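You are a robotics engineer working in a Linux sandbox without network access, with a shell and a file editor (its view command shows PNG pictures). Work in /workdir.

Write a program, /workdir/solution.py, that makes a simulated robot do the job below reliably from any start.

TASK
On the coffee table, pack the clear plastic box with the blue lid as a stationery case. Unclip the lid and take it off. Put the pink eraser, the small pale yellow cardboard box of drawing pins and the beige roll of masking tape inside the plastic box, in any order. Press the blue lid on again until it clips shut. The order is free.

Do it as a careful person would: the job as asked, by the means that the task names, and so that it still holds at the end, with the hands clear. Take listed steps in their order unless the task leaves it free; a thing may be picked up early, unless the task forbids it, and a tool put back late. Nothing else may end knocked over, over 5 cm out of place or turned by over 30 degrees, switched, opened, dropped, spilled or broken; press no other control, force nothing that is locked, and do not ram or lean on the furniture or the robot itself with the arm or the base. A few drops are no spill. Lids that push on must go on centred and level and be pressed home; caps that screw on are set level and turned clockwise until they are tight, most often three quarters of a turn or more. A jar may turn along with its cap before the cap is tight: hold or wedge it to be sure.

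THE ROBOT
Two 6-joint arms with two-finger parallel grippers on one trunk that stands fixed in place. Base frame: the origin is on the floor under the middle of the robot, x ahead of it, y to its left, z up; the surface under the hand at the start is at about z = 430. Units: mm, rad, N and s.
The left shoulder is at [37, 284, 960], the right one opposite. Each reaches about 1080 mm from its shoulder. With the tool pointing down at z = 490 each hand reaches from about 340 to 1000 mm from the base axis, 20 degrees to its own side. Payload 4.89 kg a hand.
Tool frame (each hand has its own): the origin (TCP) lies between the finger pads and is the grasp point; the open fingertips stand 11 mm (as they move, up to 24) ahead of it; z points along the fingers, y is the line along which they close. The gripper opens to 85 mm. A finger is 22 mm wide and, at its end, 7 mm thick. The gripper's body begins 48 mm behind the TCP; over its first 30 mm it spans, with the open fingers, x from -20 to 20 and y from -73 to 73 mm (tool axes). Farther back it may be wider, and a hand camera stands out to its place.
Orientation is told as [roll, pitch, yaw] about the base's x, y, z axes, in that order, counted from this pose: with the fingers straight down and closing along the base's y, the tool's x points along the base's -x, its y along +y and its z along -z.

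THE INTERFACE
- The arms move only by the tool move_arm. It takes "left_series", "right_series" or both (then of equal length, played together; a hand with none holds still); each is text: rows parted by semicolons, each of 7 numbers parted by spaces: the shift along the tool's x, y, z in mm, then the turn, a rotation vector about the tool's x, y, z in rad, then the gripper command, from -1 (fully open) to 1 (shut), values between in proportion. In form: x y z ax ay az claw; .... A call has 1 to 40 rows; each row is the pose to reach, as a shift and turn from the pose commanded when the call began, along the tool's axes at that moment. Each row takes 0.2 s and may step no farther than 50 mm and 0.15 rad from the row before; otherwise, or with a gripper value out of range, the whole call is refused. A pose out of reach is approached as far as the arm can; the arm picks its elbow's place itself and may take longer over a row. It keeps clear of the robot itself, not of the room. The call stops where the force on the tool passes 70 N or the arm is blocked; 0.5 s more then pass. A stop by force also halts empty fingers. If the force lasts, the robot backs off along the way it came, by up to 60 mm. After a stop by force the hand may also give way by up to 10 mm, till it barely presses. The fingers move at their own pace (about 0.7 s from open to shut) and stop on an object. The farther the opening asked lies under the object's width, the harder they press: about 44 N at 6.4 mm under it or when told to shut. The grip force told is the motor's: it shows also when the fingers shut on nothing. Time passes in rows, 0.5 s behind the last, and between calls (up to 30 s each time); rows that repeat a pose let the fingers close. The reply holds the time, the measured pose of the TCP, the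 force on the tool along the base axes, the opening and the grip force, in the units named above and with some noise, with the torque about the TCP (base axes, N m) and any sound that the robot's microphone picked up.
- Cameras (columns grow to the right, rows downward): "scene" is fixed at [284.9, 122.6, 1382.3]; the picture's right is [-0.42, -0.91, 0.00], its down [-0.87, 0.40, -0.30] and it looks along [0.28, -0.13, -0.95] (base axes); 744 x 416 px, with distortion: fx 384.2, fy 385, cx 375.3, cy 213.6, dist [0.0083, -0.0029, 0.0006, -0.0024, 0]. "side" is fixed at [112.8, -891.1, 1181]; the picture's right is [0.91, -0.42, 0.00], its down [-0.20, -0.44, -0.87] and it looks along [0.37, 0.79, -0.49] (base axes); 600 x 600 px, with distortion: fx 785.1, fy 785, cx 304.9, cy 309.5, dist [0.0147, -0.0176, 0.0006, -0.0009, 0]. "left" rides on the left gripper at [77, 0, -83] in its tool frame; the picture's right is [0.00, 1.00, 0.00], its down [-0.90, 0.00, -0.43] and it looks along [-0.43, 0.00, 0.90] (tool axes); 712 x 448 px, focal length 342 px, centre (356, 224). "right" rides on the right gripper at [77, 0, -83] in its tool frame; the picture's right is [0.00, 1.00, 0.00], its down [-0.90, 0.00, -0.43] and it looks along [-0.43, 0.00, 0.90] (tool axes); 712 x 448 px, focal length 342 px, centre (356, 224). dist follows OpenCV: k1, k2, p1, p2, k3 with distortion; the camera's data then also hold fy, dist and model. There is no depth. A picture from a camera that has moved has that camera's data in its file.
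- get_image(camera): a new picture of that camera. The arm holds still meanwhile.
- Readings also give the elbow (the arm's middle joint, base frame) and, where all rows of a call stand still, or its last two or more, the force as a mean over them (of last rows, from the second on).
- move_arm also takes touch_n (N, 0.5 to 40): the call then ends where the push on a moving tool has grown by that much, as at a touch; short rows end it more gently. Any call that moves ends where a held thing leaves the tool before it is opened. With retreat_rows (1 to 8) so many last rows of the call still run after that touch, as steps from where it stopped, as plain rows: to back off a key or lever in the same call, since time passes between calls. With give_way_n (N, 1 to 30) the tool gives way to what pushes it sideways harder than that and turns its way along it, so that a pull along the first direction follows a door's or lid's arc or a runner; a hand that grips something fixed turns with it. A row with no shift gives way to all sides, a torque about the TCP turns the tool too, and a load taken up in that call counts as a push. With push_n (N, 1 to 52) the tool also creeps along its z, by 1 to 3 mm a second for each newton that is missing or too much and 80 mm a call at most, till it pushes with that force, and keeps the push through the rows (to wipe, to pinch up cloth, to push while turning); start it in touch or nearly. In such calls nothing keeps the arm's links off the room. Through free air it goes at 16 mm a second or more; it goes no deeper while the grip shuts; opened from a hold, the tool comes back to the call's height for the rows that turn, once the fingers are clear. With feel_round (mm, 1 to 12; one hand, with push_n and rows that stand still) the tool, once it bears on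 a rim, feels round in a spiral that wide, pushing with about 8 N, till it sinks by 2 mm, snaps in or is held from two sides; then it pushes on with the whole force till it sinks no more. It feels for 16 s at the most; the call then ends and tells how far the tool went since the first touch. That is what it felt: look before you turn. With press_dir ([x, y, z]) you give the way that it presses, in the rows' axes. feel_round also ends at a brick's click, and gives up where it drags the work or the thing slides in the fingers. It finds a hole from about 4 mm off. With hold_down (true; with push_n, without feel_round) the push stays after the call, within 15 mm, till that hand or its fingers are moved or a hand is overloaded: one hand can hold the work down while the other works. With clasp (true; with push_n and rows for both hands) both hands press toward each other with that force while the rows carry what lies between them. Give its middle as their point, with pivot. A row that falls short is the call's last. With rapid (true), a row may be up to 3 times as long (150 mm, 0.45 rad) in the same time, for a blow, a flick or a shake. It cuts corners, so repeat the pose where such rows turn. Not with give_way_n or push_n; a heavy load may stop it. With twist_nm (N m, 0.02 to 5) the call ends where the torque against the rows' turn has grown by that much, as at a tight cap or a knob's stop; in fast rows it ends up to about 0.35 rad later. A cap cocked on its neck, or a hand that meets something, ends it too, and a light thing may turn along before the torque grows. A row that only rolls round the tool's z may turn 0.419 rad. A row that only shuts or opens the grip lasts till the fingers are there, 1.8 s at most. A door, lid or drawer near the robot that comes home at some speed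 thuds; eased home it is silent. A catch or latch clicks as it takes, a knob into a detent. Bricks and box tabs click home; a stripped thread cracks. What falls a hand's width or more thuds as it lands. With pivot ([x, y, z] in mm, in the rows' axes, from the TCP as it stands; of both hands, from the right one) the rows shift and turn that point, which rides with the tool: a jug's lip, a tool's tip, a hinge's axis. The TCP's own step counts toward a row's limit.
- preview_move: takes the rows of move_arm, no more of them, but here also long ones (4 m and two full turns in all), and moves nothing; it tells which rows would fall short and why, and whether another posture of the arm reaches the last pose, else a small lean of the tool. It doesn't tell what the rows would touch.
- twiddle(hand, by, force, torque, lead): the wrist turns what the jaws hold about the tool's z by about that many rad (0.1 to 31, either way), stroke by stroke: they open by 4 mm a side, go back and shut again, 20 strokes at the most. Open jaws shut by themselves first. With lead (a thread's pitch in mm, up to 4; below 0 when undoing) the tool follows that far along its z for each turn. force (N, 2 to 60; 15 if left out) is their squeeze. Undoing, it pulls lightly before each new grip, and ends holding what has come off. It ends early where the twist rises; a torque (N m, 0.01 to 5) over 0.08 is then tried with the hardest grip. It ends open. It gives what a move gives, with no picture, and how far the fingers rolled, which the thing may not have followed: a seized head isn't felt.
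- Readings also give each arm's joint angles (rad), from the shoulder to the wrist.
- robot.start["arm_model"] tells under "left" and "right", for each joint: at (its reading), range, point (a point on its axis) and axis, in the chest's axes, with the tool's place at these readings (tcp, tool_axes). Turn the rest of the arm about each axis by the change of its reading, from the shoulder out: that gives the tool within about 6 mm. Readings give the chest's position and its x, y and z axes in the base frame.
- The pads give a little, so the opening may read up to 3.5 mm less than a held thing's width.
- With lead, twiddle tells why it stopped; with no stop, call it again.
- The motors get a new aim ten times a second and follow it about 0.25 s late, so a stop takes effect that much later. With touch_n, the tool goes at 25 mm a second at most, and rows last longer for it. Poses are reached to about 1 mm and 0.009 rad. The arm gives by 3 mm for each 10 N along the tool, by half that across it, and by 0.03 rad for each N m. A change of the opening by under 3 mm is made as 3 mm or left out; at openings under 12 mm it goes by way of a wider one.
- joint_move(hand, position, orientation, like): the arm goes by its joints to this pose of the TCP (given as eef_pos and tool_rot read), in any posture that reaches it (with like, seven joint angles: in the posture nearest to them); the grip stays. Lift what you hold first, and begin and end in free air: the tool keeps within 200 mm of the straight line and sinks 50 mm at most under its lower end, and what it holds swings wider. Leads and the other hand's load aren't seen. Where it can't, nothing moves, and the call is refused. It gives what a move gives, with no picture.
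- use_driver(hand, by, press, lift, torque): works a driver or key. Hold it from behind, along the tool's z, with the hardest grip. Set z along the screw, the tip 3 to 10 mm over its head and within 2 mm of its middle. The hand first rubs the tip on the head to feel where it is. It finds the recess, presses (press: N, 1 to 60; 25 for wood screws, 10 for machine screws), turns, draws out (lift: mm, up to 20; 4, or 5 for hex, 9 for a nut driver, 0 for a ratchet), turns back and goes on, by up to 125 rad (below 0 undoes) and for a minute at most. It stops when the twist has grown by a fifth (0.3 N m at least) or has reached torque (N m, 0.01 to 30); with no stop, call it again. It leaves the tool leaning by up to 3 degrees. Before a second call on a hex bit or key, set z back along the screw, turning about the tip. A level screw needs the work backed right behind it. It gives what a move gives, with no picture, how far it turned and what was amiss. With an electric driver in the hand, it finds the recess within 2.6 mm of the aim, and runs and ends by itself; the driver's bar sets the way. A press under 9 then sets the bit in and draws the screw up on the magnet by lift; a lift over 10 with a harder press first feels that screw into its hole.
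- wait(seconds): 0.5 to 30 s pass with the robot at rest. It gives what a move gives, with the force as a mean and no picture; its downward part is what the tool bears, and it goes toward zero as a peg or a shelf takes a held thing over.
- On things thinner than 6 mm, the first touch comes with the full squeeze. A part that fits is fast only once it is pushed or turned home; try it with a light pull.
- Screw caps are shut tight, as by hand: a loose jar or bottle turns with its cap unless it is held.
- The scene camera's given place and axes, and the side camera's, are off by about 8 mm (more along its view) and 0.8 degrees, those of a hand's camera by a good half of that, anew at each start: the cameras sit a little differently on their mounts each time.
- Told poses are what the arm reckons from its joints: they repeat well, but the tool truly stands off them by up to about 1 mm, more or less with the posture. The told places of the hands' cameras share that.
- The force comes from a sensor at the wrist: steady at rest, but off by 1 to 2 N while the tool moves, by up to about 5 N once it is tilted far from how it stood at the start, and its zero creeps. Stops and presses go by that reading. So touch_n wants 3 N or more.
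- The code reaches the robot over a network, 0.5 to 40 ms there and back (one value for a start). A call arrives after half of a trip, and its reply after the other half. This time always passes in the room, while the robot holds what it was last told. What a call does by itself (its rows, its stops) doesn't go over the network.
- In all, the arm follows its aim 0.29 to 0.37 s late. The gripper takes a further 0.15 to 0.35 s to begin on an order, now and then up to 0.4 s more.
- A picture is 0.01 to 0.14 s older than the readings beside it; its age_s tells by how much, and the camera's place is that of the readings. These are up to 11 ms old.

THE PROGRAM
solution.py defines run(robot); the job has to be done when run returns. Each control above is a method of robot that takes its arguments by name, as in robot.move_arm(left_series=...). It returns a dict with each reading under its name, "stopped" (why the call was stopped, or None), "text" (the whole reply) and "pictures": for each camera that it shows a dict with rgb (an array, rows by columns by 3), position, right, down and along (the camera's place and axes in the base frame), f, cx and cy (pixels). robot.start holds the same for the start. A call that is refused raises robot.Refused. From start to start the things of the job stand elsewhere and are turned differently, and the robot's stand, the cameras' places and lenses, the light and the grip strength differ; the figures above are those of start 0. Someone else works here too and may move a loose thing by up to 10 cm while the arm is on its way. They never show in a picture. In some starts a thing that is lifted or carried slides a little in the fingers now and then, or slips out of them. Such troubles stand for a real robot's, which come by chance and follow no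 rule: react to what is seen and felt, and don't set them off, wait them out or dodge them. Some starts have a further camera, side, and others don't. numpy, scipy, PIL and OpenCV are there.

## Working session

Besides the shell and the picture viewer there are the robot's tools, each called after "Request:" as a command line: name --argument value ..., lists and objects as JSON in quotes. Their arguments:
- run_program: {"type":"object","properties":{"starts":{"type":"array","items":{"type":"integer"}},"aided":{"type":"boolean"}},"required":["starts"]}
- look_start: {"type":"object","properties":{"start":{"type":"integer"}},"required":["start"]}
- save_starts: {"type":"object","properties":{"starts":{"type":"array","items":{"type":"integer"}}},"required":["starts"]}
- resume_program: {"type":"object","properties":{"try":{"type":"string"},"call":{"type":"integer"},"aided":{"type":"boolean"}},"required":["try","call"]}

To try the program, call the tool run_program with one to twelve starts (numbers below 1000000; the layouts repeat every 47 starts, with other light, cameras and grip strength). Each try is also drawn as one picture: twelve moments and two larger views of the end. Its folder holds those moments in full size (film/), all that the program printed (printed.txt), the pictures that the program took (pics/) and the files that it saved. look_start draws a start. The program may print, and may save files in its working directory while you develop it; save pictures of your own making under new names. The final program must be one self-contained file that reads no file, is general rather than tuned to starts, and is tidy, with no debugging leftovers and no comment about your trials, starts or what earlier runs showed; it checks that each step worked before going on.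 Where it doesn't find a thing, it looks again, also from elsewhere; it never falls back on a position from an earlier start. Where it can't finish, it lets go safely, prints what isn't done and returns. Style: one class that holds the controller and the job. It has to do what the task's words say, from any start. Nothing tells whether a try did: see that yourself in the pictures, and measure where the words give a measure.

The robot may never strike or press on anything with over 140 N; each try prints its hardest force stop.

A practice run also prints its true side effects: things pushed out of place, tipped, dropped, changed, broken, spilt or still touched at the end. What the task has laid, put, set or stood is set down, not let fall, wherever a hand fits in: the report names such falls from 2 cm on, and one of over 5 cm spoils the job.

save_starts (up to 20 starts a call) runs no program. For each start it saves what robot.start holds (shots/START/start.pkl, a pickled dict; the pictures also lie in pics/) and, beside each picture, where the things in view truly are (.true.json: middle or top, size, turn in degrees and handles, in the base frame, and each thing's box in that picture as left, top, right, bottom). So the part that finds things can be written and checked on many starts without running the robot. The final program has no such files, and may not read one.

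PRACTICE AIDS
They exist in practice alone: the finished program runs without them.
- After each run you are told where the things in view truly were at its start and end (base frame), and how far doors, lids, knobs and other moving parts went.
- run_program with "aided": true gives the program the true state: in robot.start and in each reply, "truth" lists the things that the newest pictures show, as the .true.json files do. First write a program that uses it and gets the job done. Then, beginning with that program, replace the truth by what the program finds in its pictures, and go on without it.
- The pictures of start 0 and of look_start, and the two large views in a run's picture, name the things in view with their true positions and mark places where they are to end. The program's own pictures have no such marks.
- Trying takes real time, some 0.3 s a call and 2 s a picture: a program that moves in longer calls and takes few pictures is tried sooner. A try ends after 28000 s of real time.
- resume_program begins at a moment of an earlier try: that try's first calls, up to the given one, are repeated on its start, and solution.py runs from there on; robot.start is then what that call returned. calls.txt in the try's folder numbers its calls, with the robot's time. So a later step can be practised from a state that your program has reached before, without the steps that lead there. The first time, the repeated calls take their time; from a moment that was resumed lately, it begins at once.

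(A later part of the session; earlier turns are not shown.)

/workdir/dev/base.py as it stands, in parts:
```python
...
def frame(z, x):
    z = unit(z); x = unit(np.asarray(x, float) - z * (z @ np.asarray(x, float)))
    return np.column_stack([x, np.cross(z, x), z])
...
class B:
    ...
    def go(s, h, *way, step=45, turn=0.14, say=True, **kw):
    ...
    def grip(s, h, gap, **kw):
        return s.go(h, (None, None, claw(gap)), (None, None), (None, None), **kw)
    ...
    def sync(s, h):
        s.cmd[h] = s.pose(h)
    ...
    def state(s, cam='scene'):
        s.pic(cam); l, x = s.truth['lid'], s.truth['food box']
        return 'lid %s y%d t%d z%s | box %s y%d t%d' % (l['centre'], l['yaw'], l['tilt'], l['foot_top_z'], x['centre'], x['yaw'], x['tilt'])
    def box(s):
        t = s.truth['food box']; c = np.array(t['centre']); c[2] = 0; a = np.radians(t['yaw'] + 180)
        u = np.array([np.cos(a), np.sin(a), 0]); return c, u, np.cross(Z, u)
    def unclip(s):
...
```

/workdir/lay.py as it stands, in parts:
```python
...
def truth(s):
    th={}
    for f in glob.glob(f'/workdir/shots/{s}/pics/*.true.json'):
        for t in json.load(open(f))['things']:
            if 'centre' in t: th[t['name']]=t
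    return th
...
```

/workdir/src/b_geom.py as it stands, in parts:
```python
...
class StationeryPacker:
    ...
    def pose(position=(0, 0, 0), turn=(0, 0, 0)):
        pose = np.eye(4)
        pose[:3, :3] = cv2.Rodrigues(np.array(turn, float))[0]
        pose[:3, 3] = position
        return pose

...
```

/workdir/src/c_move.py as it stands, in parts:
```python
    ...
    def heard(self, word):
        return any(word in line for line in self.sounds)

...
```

```bash
cd /workdir && cat src/c_move.py && cat dev/base.py && cat mk.sh lay.py col.py
```

```text
    # ------------------------------------------------------------------ motion

    def tool(self, hand):
        """The measured pose of the TCP."""
        turn = Rotation.from_euler("xyz", self.reading[hand + "_tool_rot"]).as_rotvec()
        return self.pose(self.reading[hand + "_eef_pos"], turn) @ np.diag([-1.0, 1.0, -1.0, 1.0])

    def force(self, hand):
        return np.array(self.reading[hand + "_wrist_force"], float)

    def gap(self, hand):
        return self.reading[hand + "_finger_gap"]

    def note(self, reply):
        self.reading = reply
        self.sounds += [line for line in reply["text"].splitlines() if line.startswith("heard")]

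    def heard(self, word):
        return any(word in line for line in self.sounds)

    def play(self, hand, poses, opening=None, loaded=False, **options):
        """Sends the poses as rows; False where the arm was stopped on the way.

        With loaded, the tool is expected to stand off its aim because it pushes or pulls.
        """
        if opening is not None:
            self.opening[hand] = float(np.clip(opening, 0, OPEN))
        claw = 1 - 2 * self.opening[hand] / OPEN
        poses = list(poses)
        while poses:
            origin = self.aim[hand]
            batch = list(itertools.takewhile(lambda pose: self.apart(origin, pose)[1] < 2.0, poses[:40]))
            poses = poses[len(batch):]
            rows = []
            for pose in batch:
                step = np.linalg.inv(origin) @ pose
                row = (*step[:3, 3], *Rotation.from_matrix(step[:3, :3]).as_rotvec(), claw)
                rows.append(" ".join(f"{value:.4f}" for value in row))
            self.note(self.robot.move_arm(**{hand + "_series": "; ".join(rows)}, **options))
            distance, angle = self.apart(self.tool(hand), batch[-1])
            astray = not loaded and (distance > 2.0 or angle > 0.02)
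            self.aim[hand] = self.tool(hand) if self.reading["stopped"] or astray else batch[-1]
            if self.reading["stopped"] or (astray and (distance > 30 or angle > 0.12)):
                return False
        return True

    def straight(self, start, goal, step):
        """Poses on the straight way from start to goal."""
        distance, angle = self.apart(start, goal)
        count = max(1, int(np.ceil(max(distance / step, angle / min(0.13, step / 150)))))
        turn = Rotation.from_matrix(goal[:3, :3] @ start[:3, :3].T).as_rotvec()
        poses = []
        for share in np.linspace(0, 1, count + 1)[1:]:
            pose = self.pose(turn=turn * share) @ start
            pose[:3, 3] = start[:3, 3] + share * (goal[:3, 3] - start[:3, 3])
            poses.append(pose)
        return poses

    def line(self, hand, *goals, step=30.0, **options):
        poses = [self.aim[hand]]
        for goal in goals:
            poses += self.straight(poses[-1], goal, step)
        return self.play(hand, poses[1:], **options)

    def guarded(self, hand, goal, touch=4.0, step=5.0):
        """Moves slowly till the goal or a touch; returns the distance that is left."""
        self.line(hand, goal, step=step, touch_n=touch)
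        return self.apart(self.tool(hand), goal)[0] if self.reading["stopped"] else 0.0

    def sweep(self, hand, start, goal, step):
        """Poses from start to goal that turn the last joint the way round that it can go."""
        rolls = self.roll(hand, start), self.roll(hand, goal)
        tilt = np.arccos(np.clip(start[:3, 2] @ goal[:3, 2], -1, 1))
        count = max(1, int(max(self.apart(start, goal)[0] / step, abs(rolls[1] - rolls[0]) / 0.13, tilt / 0.1)))
        while True:
            poses = [start]
            for share in np.linspace(0, 1, count + 1)[1:]:
                position = start[:3, 3] + share * (goal[:3, 3] - start[:3, 3])
                z = start[:3, 2] + share * (goal[:3, 2] - start[:3, 2])
                z /= np.linalg.norm(z)
                x = -self.wrist(hand, position, z)[3]
                pose = self.pose(position)
                pose[:3, :3] = np.column_stack([x, np.cross(z, x), z])
                poses.append(pose @ self.pose(turn=UP * (rolls[0] + share * (rolls[1] - rolls[0]))))
            steps = np.array([self.apart(a, b) for a, b in zip(poses, poses[1:])])
            excess = max(steps[:, 0].max() / step, steps[:, 1].max() / 0.14)
            if excess <= 1:
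                return poses[1:]
            count = max(count + 1, int(count * excess))

    def travel(self, hand, goal, opening=None, height=TRAVEL_HEIGHT):
        """Goes to the goal over the things on the table and round the flowers."""
        start = self.aim[hand]
        step = 30.0 if self.load[hand] else 48.0
        first, last = (self.raised(pose, max(0.0, height - pose[2, 3])) for pose in (start, goal))
        if self.apart(start, goal)[0] < 40 and self.apart(start, goal)[1] < 0.5:
            first, last = start, goal
        rise = self.straight(start, first, step) if first[2, 3] > start[2, 3] + 1 else []
        sink = self.straight(last, goal, step) if last[2, 3] > goal[2, 3] + 1 else []
        if not rise:
            first = start
        if not sink:
            last = goal
        wanted = min(20.0, self.arm_room(hand, first) - 3, self.arm_room(hand, last) - 3)
        best, best_room = None, -np.inf
        for pull in (0, 60, 130, 220):
            stops = [first, last]
            if pull:
                away = np.append(np.array([300.0, 0.0]) - (first[:2, 3] + last[:2, 3]) / 2, 0)
                detour = self.pose(pull * away / np.linalg.norm(away))
                stops[1:1] = [pose for pose in (detour @ first, detour @ last) if self.links(hand, pose)]
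            way = [pose for a, b in zip(stops, stops[1:]) for pose in self.sweep(hand, a, b, step)]
            room = self.room_along(hand, way)
            if best is None or room > best_room:
                best, best_room = way, room
            if room >= wanted:
                break
        if not self.play(hand, rise + best + sink[:-1] + [goal], opening):
            raise StepFailed(f"the {hand} arm was stopped on its way")

    def park(self, hand):
        """Takes the hand out of the other's way."""
        goal = self.downward((400.0, 430.0 if hand == "left" else -430.0, 720.0), np.pi)
        if self.apart(self.aim[hand], goal)[0] > 20:
            self.travel(hand, goal)

    def take_turn(self, hand):
        self.park("left" if hand == "right" else "right")

    def set_jaws(self, hand, opening):
        self.play(hand, [self.aim[hand]] * 3, opening)

    def grips(self, hand, width, slack=4.5):
        return self.reading[hand + "_gripper_force"] > 4 and abs(self.gap(hand) - width) < slack
import numpy as np, cv2, pickle
from scipy.spatial.transform import Rotation as Rot
np.set_printoptions(precision=2, suppress=True, linewidth=160)
R0 = np.diag([-1.0, 1.0, -1.0])
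Z = np.array([0, 0, 1.0])
def unit(v):
    v = np.asarray(v, float); return v / np.linalg.norm(v)
def frame(z, x):
    z = unit(z); x = unit(np.asarray(x, float) - z * (z @ np.asarray(x, float)))
    return np.column_stack([x, np.cross(z, x), z])
def down(yaw):
    return Rot.from_euler('z', yaw).as_matrix() @ R0
def claw(gap):
    return float(np.clip(1 - 2 * gap / 85.0, -1, 1))
class B:
    def __init__(s, robot):
        s.r = robot; s.last = robot.start; s.cmd = {}; s.g = {}
        for h in ('left', 'right'):
            s.cmd[h] = s.pose(h); s.g[h] = claw(s.last[h + '_finger_gap'] + 0.2) if s.last[h+'_gripper_force'] < 3 else 1.0
        s.truth = {}
        s.upd(s.last)
    def upd(s, r):
        for t in r.get('truth', []) or []:
            if 'centre' in t: s.truth[t['name']] = t
    def pose(s, h):
        return np.array(s.last[h + '_eef_pos'], float), Rot.from_euler('xyz', s.last[h + '_tool_rot']).as_matrix() @ R0
    def rows(s, h, way, step=45, turn=0.14):
        p0, Ra = s.cmd[h]; p, R, g = p0, Ra, s.g[h]; out = []
        for w in way:
            q = p if w[0] is None else np.asarray(w[0], float); S = R if w[1] is None else w[1]
            g2 = g if len(w) < 3 or w[2] is None else w[2]
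            rv = Rot.from_matrix(R.T @ S).as_rotvec()
            n = max(1, int(np.ceil(max(np.linalg.norm(q - p) / step, np.linalg.norm(rv) / turn))))
            for i in range(1, n + 1):
                out.append((p + (q - p) * i / n, R @ Rot.from_rotvec(rv * i / n).as_matrix(), g2))
            p, R, g = q, S, g2
        return out
    def text(s, h, rows):
        p0, Ra = s.cmd[h]
        return '; '.join(' '.join('%.4f' % v for v in (*(Ra.T @ (p - p0)), *Rot.from_matrix(Ra.T @ R).as_rotvec(), g)) for p, R, g in rows)
    def go(s, h, *way, step=45, turn=0.14, say=True, **kw):
        rows = s.rows(h, way, step, turn)
        while rows:
            n = min(len(rows), 40)
            while Rot.from_matrix(s.cmd[h][1].T @ rows[n - 1][1]).magnitude() > 2.8: n -= 1
            part, rows = rows[:n], rows[n:]
            r = s.r.move_arm(**{h + '_series': s.text(h, part)}, **kw)
            s.last = r; s.upd(r); s.g[h] = part[-1][2]
            p, R = s.pose(h)
            err = p - part[-1][0]
            if r['stopped'] or 'push_n' in kw or 'give_way_n' in kw or np.linalg.norm(err) > 25:
                s.cmd[h] = (p, R)
            else:
                s.cmd[h] = part[-1][:2]
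            if say: s.show(h, 'err %s rot %.3f' % (err, Rot.from_matrix(R.T @ part[-1][1]).magnitude()))
            if r['stopped']: break
        return r
    def show(s, h, extra=''):
        r = s.last
        odd = [l for l in r['text'].split('\n') if not l.startswith(('time', 'left_', 'right_', 'chest', 'truth', 'right joints', 'left joints', 'stopped'))]
        print('t%.1f' % r['time'], h[0], np.array(r[h + '_eef_pos']), 'F', np.array(r[h + '_wrist_force']), 'T', np.array(r[h + '_wrist_torque']), 'gap', r[h + '_finger_gap'], 'gf', r[h + '_gripper_force'], extra, (r['stopped'] or '')[:75], odd or '')
    def grip(s, h, gap, **kw):
        return s.go(h, (None, None, claw(gap)), (None, None), (None, None), **kw)
    def pic(s, cam):
        r = s.r.get_image(camera=cam); s.upd(r)
        return r['pictures'][cam]
    def preview(s, h, *way):
        r = s.r.preview_move(**{h + '_series': s.text(h, s.rows(h, way, 100, 0.3))})
        return r['text']
    def look_pose(s, cam_pos, target, up=Z):
        a = unit(np.asarray(target, float) - cam_pos)
        r = unit(np.cross(a, up)); d = np.cross(a, r)
        Cc = np.column_stack([[0, 1, 0], [-0.903, 0, -0.43], [-0.43, 0, 0.903]])
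        R = Rot.from_matrix(np.column_stack([r, d, a]) @ np.linalg.inv(Cc)).as_matrix()
        return cam_pos - R @ np.array([77, 0, -83.0]), R
    def tr(s, *names):
        for n in names:
            t = s.truth.get(n); print('   ', n, t and {k: v for k, v in t.items() if k not in ('name', 'box', 'size')})
    def sync(s, h):
        s.cmd[h] = s.pose(h)
    def heard(s):
        return [l for l in s.last['text'].split('\n') if l.startswith('heard')]
    def state(s, cam='scene'):
        s.pic(cam); l, x = s.truth['lid'], s.truth['food box']
        return 'lid %s y%d t%d z%s | box %s y%d t%d' % (l['centre'], l['yaw'], l['tilt'], l['foot_top_z'], x['centre'], x['yaw'], x['tilt'])
    def box(s):
        t = s.truth['food box']; c = np.array(t['centre']); c[2] = 0; a = np.radians(t['yaw'] + 180)
        u = np.array([np.cos(a), np.sin(a), 0]); return c, u, np.cross(Z, u)
    def unclip(s):
        c, u, v = s.box(); h = 'right'; a = np.radians(60)
        R = frame(u * np.sin(a) - Z * np.cos(a), Z); p = c - u * 46 + Z * 450 - R[:, 2] * 14
        s.go(h, (c - u * 200 + Z * 650, down(np.radians(-100))), (c - u * 200 + Z * 620, frame(-Z, u)), (p - R[:, 2] * 80, R), say=False)
        s.pic(h); c, u, v = s.box(); p = c - u * 46 + Z * 450 - R[:, 2] * 14
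        s.go(h, (p - R[:, 2] * 60, R), (p, R), step=8, touch_n=6, say=False)
        s.grip(h, 0)
        h = 'left'; S = frame(-Z, u); q = c + v * 42.8 - u * 25 + Z * 519.2
        s.go(h, (q + Z * 150 + v * 50, down(np.radians(-90)), claw(30)), (q + Z * 100, S), (q + Z * 20, S), say=False)
        s.go(h, (q, S), (q, S), step=10, say=False)
        s.grip(h, 0, say=False)
        log = []
        for i in range(1, 20):
            s.go(h, (q + Z * 2 * i, S), step=1, say=False); log.append((s.last['left_wrist_force'][2]))
            if s.heard(): break
        print('PULL', log, s.heard(), s.last['left_gripper_force'], s.last['left_finger_gap'])
        s.go(h, (q + Z * 40, S), step=8, say=False)
        s.grip('right', 85, say=False); s.go('right', (p - R[:, 2] * 100, R), step=20, say=False)
        return q, S
#!/bin/bash
cat /workdir/dev/base.py "$@" > /workdir/solution.py
import json,pickle,glob,numpy as np
def truth(s):
    th={}
    for f in glob.glob(f'/workdir/shots/{s}/pics/*.true.json'):
        for t in json.load(open(f))['things']:
            if 'centre' in t: th[t['name']]=t
    return th
def start(s): return pickle.load(open(f'/workdir/shots/{s}/start.pkl','rb'))
if __name__=='__main__':
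    import cv2
    im=np.full((900,1400,3),255,np.uint8)
    def px(u,v): return (int(800-v*1.5),int(500-u*1.5))
    def rect(u,v,a,l,w,col):
        e=np.array([np.cos(a),np.sin(a)]);f=np.array([-e[1],e[0]])
        P=[px(*(np.array([u,v])+i*e*l/2+j*f*w/2)) for i,j in((1,1),(1,-1),(-1,-1),(-1,1))]
        cv2.polylines(im,[np.array(P)],True,col,1)
    rect(0,0,0,170,98,(255,0,0))
    cv2.circle(im,px(48,-420),int(166*1.5),(100,100,100),1)
    for s in range(47):
        th=truth(s); b=th['food box']; a=np.radians(b['yaw']+180); c=np.array(b['centre'][:2])
        u=np.array([np.cos(a),np.sin(a)]); v=np.array([-u[1],u[0]])
        for n,col in(('pink eraser',(200,0,200)),('drawing pin box',(0,150,150)),('masking tape roll',(0,0,0))):
            t=th[n]; d=np.array(t['centre'][:2])-c
            if n[0]=='m': cv2.circle(im,px(d@u,d@v),39,col,1)
            else: rect(d@u,d@v,np.radians(t['yaw'])-a,*t['size'][:2],col)
            cv2.putText(im,str(s),(px(d@u,d@v)[0]-8,px(d@u,d@v)[1]+4),0,0.4,col,1)
    cv2.imwrite('v/lay.png',im)
from lay import *
import cv2
def proj(p,P):
    d=np.asarray(P,float)-p['position']; z=d@p['along']; x=d@p['right']/z; y=d@p['down']/z
    if 'dist' in p:
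        k1,k2,p1,p2,k3=p['dist']; r=x*x+y*y; k=1+k1*r+k2*r*r
        x,y=x*k+2*p1*x*y+p2*(r+2*x*x),y*k+p1*(r+2*y*y)+2*p2*x*y
    return np.stack([p['cx']+p['f']*x,p['cy']+p.get('fy',p['f'])*y],-1)
if __name__=='__main__':
    rows={n:[] for n in ('pink eraser','drawing pin box','masking tape roll')}
    for s in range(60):
        d=start(s); th=truth(s)
        for n in rows:
            t=th[n]; best=None
            for cam in ('left','right','scene'):
                p=d['pictures'][cam]; uv=proj(p,t['centre']); H,W=p['rgb'].shape[:2]
                seen=[x for x in json.load(open(f'shots/{s}/pics/000_{cam}.true.json'))['things'] if x['name']==n and 'box' in x]
                if seen and 30<uv[0]<W-30 and 30<uv[1]<H-30: best=p; break
            if best is None: continue
            g=np.mgrid[-50:50,-50:50].astype(float); P=np.stack([t['centre'][0]-g[0],t['centre'][1]-g[1],np.full((100,100),t['foot_top_z'][1])],-1)
            m=proj(best,P).astype(np.float32); im=cv2.remap(best['rgb'],m[...,0],m[...,1],cv2.INTER_LINEAR)[...,::-1].copy()
            cv2.putText(im,f'{s}{cam[0]}',(2,10),0,0.35,(255,0,0),1); rows[n].append(im)
    ims=sum([v[:54]+[np.zeros_like(v[0])]*(54-len(v[:54])) for v in rows.values()],[])
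    cv2.imwrite('v/sheet.png',np.vstack([np.hstack(ims[i:i+18]) for i in range(0,len(ims),18)]))
```

View /workdir/start0/pics/000_scene.png

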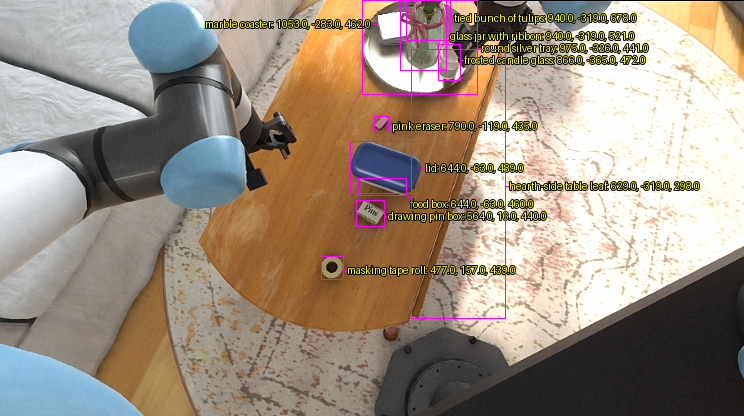

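View /workdir/start0/pics/000_left.png

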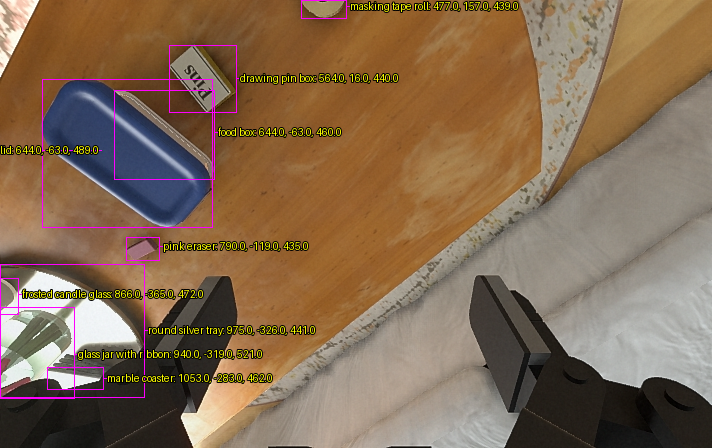

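```bash
cd /workdir && ls runs runs/* | head -80; cat dev/e7.py; cat shots/0/pics/000_scene.true.json | head -c 3000
```

```text
runs:
004_start3
005_start3
006_start3
007_start0
008_start0
009_start0
010_start0
010_start7

runs/004_start3:
calls.txt
film
film.png
pics
printed.txt
solution.py

runs/005_start3:
calls.txt
film
film.png
pics
printed.txt
solution.py

runs/006_start3:
calls.txt
film
film.png
pics
printed.txt
solution.py

runs/007_start0:
calls.txt
film
film.png
pics
printed.txt
solution.py

runs/008_start0:
calls.txt
film
film.png
pics
printed.txt
solution.py

runs/009_start0:
calls.txt
film
film.png
pics
printed.txt
solution.py

runs/010_start0:
calls.txt
film
film.png
pics
printed.txt
solution.py

runs/010_start7:
calls.txt
film
film.png
pics
printed.txt
solution.py
def run(robot):
    b = B(robot)
    q, R = b.unclip(); c, u, v = b.box(); h = 'left'
    print(b.state('right'))
    for du, dv, dy in ((0, 0, 0), (2, 0, 0), (0, 2, 0), (0, -2, 0), (3.5, 0, 0), (0, 3.5, 0), (0, -3.5, 0), (0, 0, 2.5), (0, 0, 0)):
        c, u, v = b.box(); l = b.truth['lid']
        R = Rot.from_euler('z', np.radians(dy)).as_matrix()
        g = b.pose(h)[0] - np.array(l['centre']); g[2] = 0
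        q = c + R @ g + u * du + v * dv + Z * 519.2; S = R @ frame(-Z, u)
        b.go(h, (q + Z * 25, S), (q + Z * 25, S), step=8, say=False)
        b.go(h, (q + Z * 1, S), step=2, touch_n=4, say=False)
        print('off', du, dv, dy, 'stop dz %.1f' % (b.pose(h)[0][2] - 519.2), b.last['left_wrist_force'], b.heard(), '\n   ', b.state('right'))
        b.grip(h, 30, say=False); b.go(h, (q + Z * 40, S), say=False); b.sync(h)
        print('   ', b.state('right'))
        if (du, dv, dy) == (0, 0, 0) and 'first' in locals(): break
        first = 1
        l = b.truth['lid']; a = np.radians(l['yaw'] + 180); u = np.array([np.cos(a), np.sin(a), 0]); v = np.cross(Z, u)
        q = np.array(l['centre']) + v * 42.8 - u * 0; q[2] = 519.2; S = frame(-Z, u)
        b.go(h, (q + Z * 25, S), say=False); b.go(h, (q, S), step=2, touch_n=4, say=False); b.grip(h, 0, say=False)
        b.go(h, (q + Z * 40, S), step=8, say=False); b.pic('right')
    c, u, v = b.box(); S = frame(-Z, u)
    b.go(h, (c + Z * 560, S, 1), (c + Z * 560, S), (c + Z * 560, S), (c + Z * 525, S), say=False)
    log = []
    for z in np.arange(520, 490, -1.5):
        b.go(h, (c + Z * z, S), step=1, say=False); log.append((b.last['left_eef_pos'][2], b.last['left_wrist_force'][2]))
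        if b.heard() or b.last['stopped']: break
    print('PRESS', log, b.heard())
    b.go(h, (c + Z * 600, S)); print(b.state('right'))
{"time_s": 0.0, "things": [{"name": "food box", "centre": [644.0, -63.0, 460.0], "size": [162.0, 90.0, 61.0], "yaw": -135.0, "tilt": 0, "foot_top_z": [430.0, 491.0], "box": [358, 178, 406, 195]}, {"name": "pink eraser", "centre": [790.0, -119.0, 435.0], "size": [40.0, 20.0, 11.0], "yaw": 116.0, "tilt": 0, "foot_top_z": [430.0, 441.0], "box": [374, 116, 388, 131]}, {"name": "drawing pin box", "centre": [564.0, 16.0, 440.0], "size": [60.0, 40.0, 20.0], "yaw": -146.0, "tilt": 0, "foot_top_z": [430.0, 450.0], "box": [356, 200, 384, 226]}, {"name": "masking tape roll", "centre": [477.0, 157.0, 439.0], "size": [52.0, 52.0, 18.0], "yaw": -19.0, "tilt": 0, "foot_top_z": [430.0, 448.0], "box": [321, 256, 343, 279]}, {"name": "tied bunch of tulips", "centre": [940.0, -319.0, 678.0], "size": [230.0, 220.0, 481.0], "yaw": -135.0, "tilt": 0, "foot_top_z": [438.0, 919.0], "box": [406, 0, 450, 40]}, {"name": "frosted candle glass", "centre": [866.0, -365.0, 472.0], "size": [64.0, 62.0, 75.0], "yaw": -135.0, "tilt": 0, "foot_top_z": [434.0, 509.0], "box": [438, 44, 460, 80]}, {"name": "glass jar with ribbon", "centre": [940.0, -319.0, 521.0], "size": [97.0, 98.0, 175.0], "yaw": -160.0, "tilt": 0, "foot_top_z": [434.0, 609.0], "box": [400, 0, 446, 70]}, {"name": "lid", "centre": [644.0, -63.0, 489.0], "size": [170.0, 98.0, 17.0], "yaw": -135.0, "tilt": 0, "foot_top_z": [481.0, 498.0], "box": [350, 141, 421, 193]}, {"name": "hearth-side leaf support", "centre": [734.0, -214.0, 395.0], "handles": [[658.0, -290.0, 358.0]], "moves": "slides", "axis": [-0.71, -0.71, 0.0], "now": 0.0, "shut_open": [0.0, 150.0]}, {"name": "round silver tray", "centre": [975.0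, -326.0, 441.0], "size": [336.0, 328.0, 22.0], "yaw": -135.0, "tilt": 0, "foot_top_z": [430.0, 452.0], "box": [362, 0, 477, 94]}, {"name": "hearth-side table leaf", "centre": [629.0, -319.0, 298.0], "handles": [[629.0, -319.0, 196.0]], "moves": "turns", "axis": [-0.71, 0.71, 0.0], "pivot": [644.0, -304.0, 399.0], "now": -0.0, "shut_open": [0.0, 90.0], "box": [411, 49, 505, 318]}, {"name": "marble coaster", "centre": [1053.0, -283.0, 462.0], "size": [90.0, 90.0, 8.0], "yaw": -103.0, "tilt": 0, "foot_top_z": [458.0, 466.0], "box": [377, 11, 411, 41]}]}
```

```bash
cd /workdir && cat runs/010_start7/printed.txt; echo ------; cat runs/009_start0/printed.txt | cut -c1-260 | tail -40; ls runs/009_start0/pics runs/010_start7/pics
```

```text
t11.6 r [ 664.7 -111.9  456.9] F [-0.7  0.8  0.1] T [-0.05 -0.1  -0.21] gap 77.9 gf 43.2 err [-0.2  0.2 -0.1] rot 0.004  
PULL [-2.6, -4.5, -0.3] ['heard: pop'] 42.6 12.0
lid [706.0, -70.0, 529.0] y-135 t0 z[521.0, 538.0] | box [707.0, -71.0, 460.0] y-135 t0
off 0 0 0 stop dz 9.5 [0.7, -0.3, 0.4] [] 
    lid [708.0, -72.0, 499.0] y-135 t0 z[491.0, 508.0] | box [707.0, -71.0, 460.0] y-135 t0
    lid [712.0, -76.0, 495.0] y-135 t10 z[479.0, 512.0] | box [707.0, -71.0, 460.0] y-135 t0
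off 2 0 0 stop dz 8.6 [0.4, -0.5, -0.3] [] 
    lid [708.0, -72.0, 498.0] y-136 t1 z[488.0, 508.0] | box [708.0, -71.0, 460.0] y-136 t0
    lid [708.0, -71.0, 491.0] y-136 t0 z[482.0, 499.0] | box [708.0, -71.0, 460.0] y-136 t0
off 0 2 0 stop dz 7.0 [-0.3, -0.2, -0.2] [] 
    lid [706.0, -70.0, 499.0] y-136 t3 z[488.0, 509.0] | box [707.0, -71.0, 460.0] y-136 t0
    lid [706.0, -69.0, 496.0] y-136 t9 z[480.0, 512.0] | box [707.0, -71.0, 460.0] y-136 t0
off 0 -2 0 stop dz 1.8 [-0.7, -0.3, 0.6] [] 
    lid [703.0, -66.0, 495.0] y-136 t10 z[479.0, 512.0] | box [709.0, -72.0, 460.0] y-136 t0
    lid [705.0, -69.0, 496.0] y-136 t9 z[479.0, 512.0] | box [708.0, -72.0, 460.0] y-136 t0
off 3.5 0 0 stop dz 1.2 [0.0, -0.2, -0.4] [] 
    lid [702.0, -65.0, 495.0] y-136 t10 z[478.0, 512.0] | box [709.0, -72.0, 460.0] y-136 t0
    lid [708.0, -71.0, 495.0] y-136 t7 z[479.0, 511.0] | box [709.0, -72.0, 460.0] y-136 t0
off 0 3.5 0 stop dz 0.8 [-0.1, -0.4, 0.3] [] 
    lid [680.0, -57.0, 471.0] y-122 t46 z[430.0, 512.0] | box [735.0, -93.0, 460.0] y-119 t0
    lid [670.0, -53.0, 469.0] y-121 t42 z[430.0, 508.0] | box [735.0, -93.0, 460.0] y-119 t0
off 0 -3.5 0 stop dz 5.8 [-0.2, 0.3, 0.6] [] 
    lid [665.0, -51.0, 468.0] y-121 t41 z[430.0, 507.0] | box [735.0, -93.0, 460.0] y-119 t0
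    lid [655.0, -48.0, 448.0] y-121 t0 z[440.0, 457.0] | box [735.0, -92.0, 460.0] y-119 t0
off 0 0 2.5 stop dz 0.8 [-0.6, -0.3, 0.2] [] 
    lid [655.0, -48.0, 448.0] y-121 t0 z[440.0, 457.0] | box [735.0, -92.0, 460.0] y-119 t0
    lid [655.0, -48.0, 448.0] y-121 t0 z[440.0, 457.0] | box [735.0, -92.0, 460.0] y-119 t0
off 0 0 0 stop dz 1.2 [0.0, 0.1, 0.3] [] 
    lid [655.0, -48.0, 448.0] y-121 t0 z[440.0, 457.0] | box [735.0, -92.0, 460.0] y-119 t0
    lid [655.0, -48.0, 448.0] y-121 t0 z[440.0, 457.0] | box [735.0, -92.0, 460.0] y-119 t0
PRESS [(520.2, 0.4), (518.4, 0.2), (517.0, 0.4), (515.3, 0.6), (514.4, 0.2), (512.5, 0.2), (510.4, 0.3), (509.4, 0.1), (507.4, 0.0), (506.5, 0.2), (504.6, 0.6), (503.7, 0.5), (501.9, 0.1), (500.9, -0.2), (498.9, -0.2), (497.0, -0.2), (495.7, -0.2), (494.0, -0.5), (492.9, -0.1), (491.0, 0.2)] []
t183.0 l [735.2 -91.8 599.7] F [ 0.2 -0.3 -0.8] T [0.06 0.03 0.01] gap 0.0 gf 34.6 err [ 0.2  0.2 -0.3] rot 0.005  
lid [655.0, -48.0, 448.0] y-121 t0 z[440.0, 457.0] | box [735.0, -92.0, 460.0] y-119 t0
------
t87.9 l [643.6 -62.6 530.6] F [ 0.2 -0.3  0.6] T [ 0.03  0.02 -0.02] gap 0.0 gf 35.6 err [-0.4 -0.1  0.6] rot 0.003  
t89.4 l [643.6 -62.8 519.4] F [-0.1  0.2  0.5] T [-0.03 -0.01  0.02] gap 0.0 gf 35.1 err [-0.4 -0.3  0.4] rot 0.003  
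t91.0 l [643.4 -63.  490.6] F [-0.3 -0.1  0.3] T [ 0.02 -0.04  0.01] gap 0.0 gf 35.8 err [ -0.6  -0.5 -28.4] rot 0.003  
    lid {'centre': [627.0, 165.0, 448.0], 'yaw': -137.0, 'tilt': 0, 'foot_top_z': [440.0, 457.0]}
t92.7 l [643.4 -63.  460.6] F [-0.3  0.2  0.2] T [-0.02 -0.05  0.02] gap 0.0 gf 35.3 err [  0.   0. -30.] rot 0.000  
    lid {'centre': [627.0, 165.0, 448.0], 'yaw': -137.0, 'tilt': 0, 'foot_top_z': [440.0, 457.0]}
t94.4 l [644.3 -63.8 457.3] F [-9.5  7.3 33.9] T [0.05 0.21 0.01] gap 0.0 gf 33.6 err [ 0.9 -0.8 -3.3] rot 0.002  
    lid {'centre': [627.0, 165.0, 448.0], 'yaw': -137.0, 'tilt': 0, 'foot_top_z': [440.0, 457.0]}
t96.1 l [645.1 -64.  457.2] F [-8.2  6.5 37.3] T [0.09 0.27 0.02] gap 0.0 gf 34.3 err [ 0.8 -0.2 -0.1] rot 0.000  
    lid {'centre': [627.0, 165.0, 448.0], 'yaw': -137.0, 'tilt': 0, 'foot_top_z': [440.0, 457.0]}
t97.7 l [645.9 -64.7 457.4] F [-10.7   5.6  43.8] T [0.14 0.31 0.03] gap 0.0 gf 34.1 err [ 0.8 -0.7  0.2] rot 0.000  
    lid {'centre': [627.0, 165.0, 448.0], 'yaw': -137.0, 'tilt': 0, 'foot_top_z': [440.0, 457.0]}
t99.4 l [646.7 -64.8 457.1] F [-11.1   5.8  50. ] T [0.19 0.35 0.03] gap 0.0 gf 33.9 err [ 0.8 -0.1 -0.3] rot 0.000  
    lid {'centre': [627.0, 165.0, 448.0], 'yaw': -137.0, 'tilt': 0, 'foot_top_z': [440.0, 457.0]}
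t100.7 l [640.7 -60.5 527.5] F [0.  0.2 0.1] T [-0.03 -0.01 -0.01] gap 30.0 gf 0.0 err [ -3.3   2.  -22.5] rot 0.006  
    lid {'centre': [627.0, 165.0, 448.0], 'yaw': -137.0, 'tilt': 0, 'foot_top_z': [440.0, 457.0]}
    food box {'centre': [644.0, -62.0, 460.0], 'yaw': -135.0, 'tilt': 0, 'foot_top_z': [430.0, 491.0]}
t101.8 l [593.  -47.9 517.3] F [-0.1 -0.2 -0.2] T [ 0.04 -0.02 -0.01] gap 30.0 gf 0.0 err [ -3.06   2.01 -21.9 ] rot 0.005  
t103.0 l [593.  -48.  496.9] F [-0.3 -0.1 -0.1] T [-0.01 -0.03  0.01] gap 30.0 gf 0.0 err [ -3.06   1.91 -22.3 ] rot 0.006  
t104.9 l [594.1 -48.4 498.8] F [ 0.7 -0.7  3. ] T [-0.26 -0.32  0.02] gap 8.0 gf 44.1 err [ -1.96   1.51 -20.4 ] rot 0.012  
t106.2 l [592.8 -48.  506.4] F [-0.2 -0.3 -0.6] T [0.04 0.03 0.  ] gap 7.2 gf 44.1 err [ -3.26   1.91 -22.8 ] rot 0.011  
    lid {'centre': [627.0, 165.0, 448.0], 'yaw': -137.0, 'tilt': 0, 'foot_top_z': [440.0, 457.0]}
    food box {'centre': [639.0, -56.0, 466.0], 'yaw': -135.0, 'tilt': 7, 'foot_top_z': [430.0, 501.0]}
t107.5 l [593.8 -48.6 501.5] F [-1.8  1.8  9.1] T [-0.33 -0.28  0.  ] gap 7.2 gf 43.6 err [ -2.26   1.31 -17.7 ] rot 0.014  
t109.7 l [593.9 -48.6 501.8] F [ 0.2 -0.2  0.3] T [0.02 0.02 0.02] gap 30.0 gf 0.0 err [ -2.16   1.31 -17.4 ] rot 0.017  
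t110.8 l [593.9 -47.5 547.1] F [-0.3  0.1 -0.4] T [-0.03 -0.06 -0.01] gap 30.0 gf 0.1 err [ -2.16   2.41 -22.1 ] rot 0.010  
runs/009_start0/pics:
094_side.json
094_side.png
098_side.json
098_side.png
101_side.json
101_side.png
103_side.json
103_side.png
105_side.json
105_side.png
108_side.json
108_side.png
110_side.json
110_side.png
112_side.json
112_side.png
118_side.json
118_side.png

runs/010_start7/pics:
000_left.json
000_left.png
000_right.json
000_right.png
000_scene.json
000_scene.png
000_side.json
000_side.png
003_right.json
003_right.png
018_right.json
018_right.png
022_right.json
022_right.png
025_right.json
025_right.png
031_right.json
031_right.png
035_right.json
035_right.png
038_right.json
038_right.png
044_right.json
044_right.png
048_right.json
048_right.png
051_right.json
051_right.png
057_right.json
057_right.png
061_right.json
061_right.png
064_right.json
064_right.png
070_right.json
070_right.png
074_right.json
074_right.png
077_right.json
077_right.png
083_right.json
083_right.png
087_right.json
087_right.png
091_right.json
091_right.png
097_right.json
097_right.png
101_right.json
101_right.png
104_right.json
104_right.png
110_right.json
110_right.png
114_right.json
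114_right.png
117_right.json
117_right.png
123_right.json
123_right.png
127_right.json
127_right.png
130_right.json
130_right.png
155_right.json
155_right.png
```

```bash
cd /workdir && cat > dev/e8.py <<'EOF'
def H(p, R=np.eye(3)):
    T = np.eye(4); T[:3, :3] = R; T[:3, 3] = p; return T
def RX(a): return Rot.from_euler('x', a, degrees=True).as_matrix()
def RZ(a): return Rot.from_euler('z', a, degrees=True).as_matrix()
def W(T): return (T[:3, 3], T[:3, :3])
def run(robot):
    b = B(robot)
    q, R = b.unclip(); c, u, v = b.box(); h = 'left'
    print(b.state('right'))
    def lidpose():
        l = b.truth['lid']; return H((l['centre'][0], l['centre'][1], 0), RZ(l['yaw'] + 180))
    def boxpose():
        l = b.truth['food box']; return H((l['centre'][0], l['centre'][1], 498), RZ(l['yaw'] + 180))
    for du, dv, dy, th in ((0, 0, 0, 12), (1.5, 0, 0, 12), (-3, 0, 0, 12), (0, 0, 2, 12), (2.5, 0, 0, 25), (0, 0, 0, 12)):
        L = lidpose(); L[2, 3] = b.pose(h)[0][2] - 21.2
        G = np.linalg.inv(L) @ H(*b.pose(h))
        X = boxpose() @ H((du, dv, 0), RZ(dy))
        def at(off, hh, t): return W(X @ H((0, 47 + off, -17 + hh), RX(-t)) @ H((0, -47, 17)) @ G)
        b.go(h, at(4, 25, th), at(4, 25, th), step=8, say=False)
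        r = b.go(h, at(4, 4, th), step=2, touch_n=3, say=False)
        print('== off', du, dv, dy, th, 'dz %.1f' % (b.pose(h)[0][2] - at(4, 4, th)[0][2]), bool(r['stopped']), b.last['left_wrist_force'], '\n   ', b.state('right'))
        b.go(h, at(-3, 4, th), step=2, say=False)
        print('   slid', b.last['left_wrist_force'], b.state('right'))
        r = b.go(h, at(-3, 3, 0), step=2, turn=0.04, touch_n=3, say=False)
        print('   level', bool(r['stopped']), b.last['left_wrist_force'], b.last['left_wrist_torque'], b.state('right'))
        b.grip(h, 26, say=False); b.go(h, (b.pose(h)[0] + Z * 40, None), say=False); b.sync(h)
        print('   free', b.state('right'))
        if 'first' in locals() and (du, dv, dy) == (0, 0, 0): break
        first = 1
        l = b.truth['lid']
        if l['tilt'] > 3: print('tilted'); break
        a = np.radians(l['yaw'] + 180); u = np.array([np.cos(a), np.sin(a), 0]); v = np.cross(Z, u)
        q = np.array(l['centre']) + v * 42.8 - u * 0; q[2] = 520.5; S = frame(-Z, u)
        b.go(h, (q + Z * 25, S), say=False); b.go(h, (q, S), step=2, touch_n=4, say=False); b.grip(h, 0, say=False)
        b.go(h, (q + Z * 40, S), step=8, say=False); print('   up', b.last['left_finger_gap'], b.state('right'))
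    c, u, v = b.box(); S = frame(-Z, u)
    b.go(h, (c + Z * 560, S, 1), (c + Z * 560, S), (c + Z * 560, S), (c + Z * 525, S), say=False)
    log = []
    for z in np.arange(520, 485, -1.5):
        b.go(h, (c + Z * z, S), step=1, say=False); log.append((b.last['left_eef_pos'][2], b.last['left_wrist_force'][2]))
        if b.heard() or b.last['stopped']: break
    print('PRESS', log, b.heard())
    b.go(h, (c + Z * 600, S)); print(b.state('right'))
EOF
./mk.sh dev/e8.py
```

```text
(no output)
```

Request:
run_program --starts '[7,3]' --aided true

```text
start 7: the program ran to its end; ended at 92 s after 71 calls; force stops 1, the hardest at 72 N; side effects: none; picture: runs/011_start7/film.png
truly, at the start (base frame, mm): food box middle [706.0, -71.0, 460.0], turned -135.0 degrees; pink eraser middle [858.0, -116.0, 435.0], turned 97.0 degrees; drawing pin box middle [482.0, 1.0, 440.0], turned 109.0 degrees; masking tape roll middle [750.0, 148.0, 439.0], turned 53.0 degrees; lid middle [706.0, -71.0, 489.0], turned -135.0 degrees; tied bunch of tulips middle [1002.0, -327.0, 678.0], turned -135.0 degrees; frosted candle glass middle [928.0, -373.0, 472.0], turned -135.0 degrees; glass jar with ribbon middle [1002.0, -327.0, 521.0], turned -160.0 degrees; hearth-side table leaf middle [699.0, -319.0, 298.0], turned to -0.0 degrees (shut 0.0, open 90.0)
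truly, at the end (base frame, mm): food box middle [719.0, -84.0, 460.0], turned -137.0 degrees; pink eraser middle [858.0, -116.0, 435.0], turned 97.0 degrees; drawing pin box middle [482.0, 1.0, 440.0], turned 109.0 degrees; masking tape roll middle [750.0, 148.0, 439.0], turned 53.0 degrees; lid middle [703.0, -68.0, 494.0], turned -134.0 degrees; hearth-side table leaf middle [699.0, -319.0, 298.0], turned to -0.0 degrees (shut 0.0, open 90.0); frosted candle glass middle [928.0, -373.0, 472.0], turned -135.0 degrees; glass jar with ribbon middle [1002.0, -327.0, 521.0], turned -160.0 degrees; tied bunch of tulips middle [1002.0, -327.0, 678.0], turned -135.0 degrees; round silver tray middle [1037.0, -334.0, 441.0], turned -135.0 degrees
truly, parts that move: hearth-side table leaf turns from 0 (shut) to 90 (open) degrees: -0 at the start, -0 to -0 on the way, -0 at the end
t11.6 r [ 664.6 -112.   457.4] F [-1.2  0.5  0. ] T [-0.07 -0.14 -0.2 ] gap 77.9 gf 42.5 err [-0.3  0.1  0.4] rot 0.004  
PULL [-2.2, -6.9, -0.4] ['heard: pop'] 42.9 12.0
lid [706.0, -71.0, 530.0] y-135 t0 z[521.0, 538.0] | box [706.0, -71.0, 460.0] y-135 t0
== off 0 0 0 12 dz 0.2 False [-0.5, -0.4, -0.1] 
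    lid [701.0, -66.0, 503.0] y-135 t12 z[485.0, 521.0] | box [706.0, -71.0, 460.0] y-135 t0
   slid [-0.5, -0.4, -0.5] lid [706.0, -71.0, 502.0] y-135 t12 z[484.0, 521.0] | box [708.0, -72.0, 460.0] y-135 t0
   level False [-0.9, -0.1, -0.6] [0.01, -0.11, 0.01] lid [708.0, -73.0, 493.0] y-135 t0 z[483.0, 502.0] | box [708.0, -73.0, 460.0] y-135 t0
   free lid [708.0, -73.0, 491.0] y-135 t0 z[482.0, 499.0] | box [708.0, -73.0, 460.0] y-135 t0
   up 12.0 lid [708.0, -72.0, 528.0] y-135 t2 z[518.0, 538.0] | box [708.0, -73.0, 460.0] y-135 t0
== off 1.5 0 0 12 dz 0.1 False [-1.0, -0.9, 0.5] 
    lid [704.0, -68.0, 501.0] y-135 t10 z[484.0, 517.0] | box [708.0, -73.0, 460.0] y-135 t0
   slid [-0.4, -0.3, -0.3] lid [708.0, -72.0, 500.0] y-135 t10 z[484.0, 517.0] | box [709.0, -73.0, 460.0] y-135 t0
   level True [-0.9, 0.4, -0.8] [-0.06, -0.14, 0.01] lid [714.0, -78.0, 491.0] y-135 t0 z[482.0, 499.0] | box [714.0, -78.0, 460.0] y-135 t0
   free lid [714.0, -78.0, 491.0] y-135 t0 z[482.0, 499.0] | box [714.0, -78.0, 460.0] y-135 t0
   up 12.0 lid [714.0, -77.0, 530.0] y-135 t0 z[522.0, 538.0] | box [714.0, -78.0, 460.0] y-135 t0
== off -3 0 0 12 dz 9.8 True [-0.5, 0.5, 0.1] 
    lid [707.0, -75.0, 512.0] y-135 t12 z[494.0, 531.0] | box [714.0, -78.0, 460.0] y-135 t0
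   slid [-1.0, 0.4, 1.3] lid [712.0, -79.0, 507.0] y-134 t18 z[479.0, 535.0] | box [717.0, -83.0, 461.0] y-138 t0
   level True [-0.4, 0.3, 0.1] [-0.04, -0.06, 0.0] lid [697.0, -65.0, 496.0] y-132 t22 z[467.0, 525.0] | box [717.0, -84.0, 460.0] y-137 t0
   free lid [697.0, -65.0, 496.0] y-132 t22 z[467.0, 525.0] | box [717.0, -84.0, 460.0] y-137 t0
tilted
PRESS [(527.9, 14.3), (527.8, 18.0), (527.7, 19.7), (527.7, 23.7), (527.7, 25.6), (527.7, 29.4), (527.6, 30.7), (527.6, 32.9), (527.6, 36.4), (527.5, 38.4), (527.4, 41.9), (527.4, 43.6), (527.6, 47.5), (527.9, 6.8)] []
t92.0 l [717.  -84.3 597.5] F [-0.2 -0.3 -0.7] T [ 0.05 -0.02  0.01] gap 0.0 gf 34.2 err [ 0.  -0.3 -2.5] rot 0.006  ['stops so far: 1, the hardest at 72 N']
lid [703.0, -68.0, 494.0] y-134 t13 z[475.0, 514.0] | box [719.0, -84.0, 460.0] y-137 t0

start 3: the program ran to its end; ended at 94 s after 74 calls; force stops 1, the hardest at 73 N; side effects: none; picture: runs/011_start3/film.png
truly, at the start (base frame, mm): food box middle [806.0, -82.0, 460.0], turned -135.0 degrees; pink eraser middle [646.0, -153.0, 435.0], turned 128.0 degrees; drawing pin box middle [707.0, -249.0, 440.0], turned 97.0 degrees; masking tape roll middle [681.0, 173.0, 439.0], turned -45.0 degrees; lid middle [806.0, -82.0, 489.0], turned -135.0 degrees
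truly, at the end (base frame, mm): food box middle [810.0, -84.0, 460.0], turned -134.0 degrees; pink eraser middle [646.0, -153.0, 435.0], turned 128.0 degrees; drawing pin box middle [707.0, -249.0, 440.0], turned 97.0 degrees; masking tape roll middle [681.0, 173.0, 439.0], turned -45.0 degrees; lid middle [805.0, -78.0, 495.0], turned -134.0 degrees; hearth-side table leaf middle [664.0, -354.0, 298.0], turned to -0.0 degrees (shut 0.0, open 90.0); frosted candle glass middle [1027.0, -384.0, 472.0], turned -135.0 degrees; glass jar with ribbon middle [1102.0, -338.0, 521.0], turned -160.0 degrees; tied bunch of tulips middle [1102.0, -338.0, 678.0], turned -135.0 degrees
truly, parts that move: hearth-side table leaf turns from 0 (shut) to 90 (open) degrees: -0 at the start, -0 to -0 on the way, -0 at the end
t12.0 r [ 764.3 -123.4  457.2] F [ 1.5 -0.3 -2.5] T [ 0.2  -0.28  0.15] gap 78.0 gf 36.9 err [-0.6 -0.3  0.2] rot 0.004  
PULL [-2.6, -5.0, -8.9, -0.5] ['heard: pop'] 36.5 11.9
lid [806.0, -82.0, 529.0] y-135 t0 z[521.0, 538.0] | box [806.0, -82.0, 460.0] y-135 t0
== off 0 0 0 12 dz 0.6 False [-0.4, 0.3, -1.1] 
    lid [802.0, -77.0, 504.0] y-135 t12 z[485.0, 522.0] | box [806.0, -82.0, 460.0] y-135 t0
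   slid [-0.5, 1.3, -1.5] lid [806.0, -82.0, 503.0] y-135 t12 z[484.0, 522.0] | box [808.0, -84.0, 460.0] y-135 t0
   level False [0.0, 0.4, -0.4] [-0.06, 0.03, 0.0] lid [808.0, -84.0, 493.0] y-135 t0 z[484.0, 502.0] | box [809.0, -84.0, 460.0] y-135 t0
   free lid [808.0, -84.0, 491.0] y-135 t0 z[482.0, 499.0] | box [809.0, -84.0, 460.0] y-135 t0
   up 0.0 lid [808.0, -84.0, 491.0] y-135 t0 z[482.0, 499.0] | box [808.0, -84.0, 460.0] y-135 t0
== off 1.5 0 0 12 dz 0.0 False [0.1, 0.3, -0.3] 
    lid [808.0, -84.0, 491.0] y-135 t0 z[482.0, 499.0] | box [808.0, -84.0, 460.0] y-135 t0
   slid [0.0, 0.8, -0.5] lid [808.0, -84.0, 491.0] y-135 t0 z[482.0, 499.0] | box [808.0, -84.0, 460.0] y-135 t0
   level True [-0.8, 0.5, 0.5] [-0.1, -0.06, 0.0] lid [808.0, -84.0, 491.0] y-135 t0 z[482.0, 499.0] | box [808.0, -84.0, 460.0] y-135 t0
   free lid [806.0, -82.0, 491.0] y-134 t0 z[482.0, 499.0] | box [806.0, -81.0, 460.0] y-134 t0
   up 11.9 lid [806.0, -81.0, 531.0] y-134 t0 z[522.0, 539.0] | box [806.0, -81.0, 460.0] y-134 t0
== off -3 0 0 12 dz 9.2 True [-0.7, 0.6, -0.3] 
    lid [800.0, -79.0, 512.0] y-134 t12 z[492.0, 531.0] | box [806.0, -81.0, 460.0] y-134 t0
   slid [0.0, 0.5, -0.8] lid [797.0, -73.0, 495.0] y-133 t11 z[478.0, 513.0] | box [807.0, -82.0, 460.0] y-134 t0
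   level False [0.4, 0.2, -0.1] [-0.05, 0.08, 0.02] lid [797.0, -73.0, 495.0] y-133 t11 z[478.0, 513.0] | box [807.0, -82.0, 460.0] y-134 t0
   free lid [797.0, -73.0, 495.0] y-133 t11 z[478.0, 513.0] | box [807.0, -82.0, 460.0] y-134 t0
tilted
PRESS [(526.1, 12.6), (526.0, 15.3), (526.0, 17.4), (526.0, 19.8), (525.9, 23.9), (525.9, 27.4), (525.9, 28.5), (525.8, 31.4), (525.7, 34.8), (525.7, 36.1), (525.9, 39.8), (525.9, 41.1), (525.9, 42.8), (525.6, 46.2), (525.7, 58.7), (526.5, 7.9)] []
t93.9 l [806.1 -81.5 597.3] F [0.  0.3 0.4] T [-0.04  0.01 -0.01] gap 0.0 gf 30.2 err [-0.9  0.5 -2.7] rot 0.004  ['stops so far: 1, the hardest at 73 N']
lid [805.0, -78.0, 495.0] y-134 t10 z[479.0, 512.0] | box [810.0, -84.0, 460.0] y-134 t0
```

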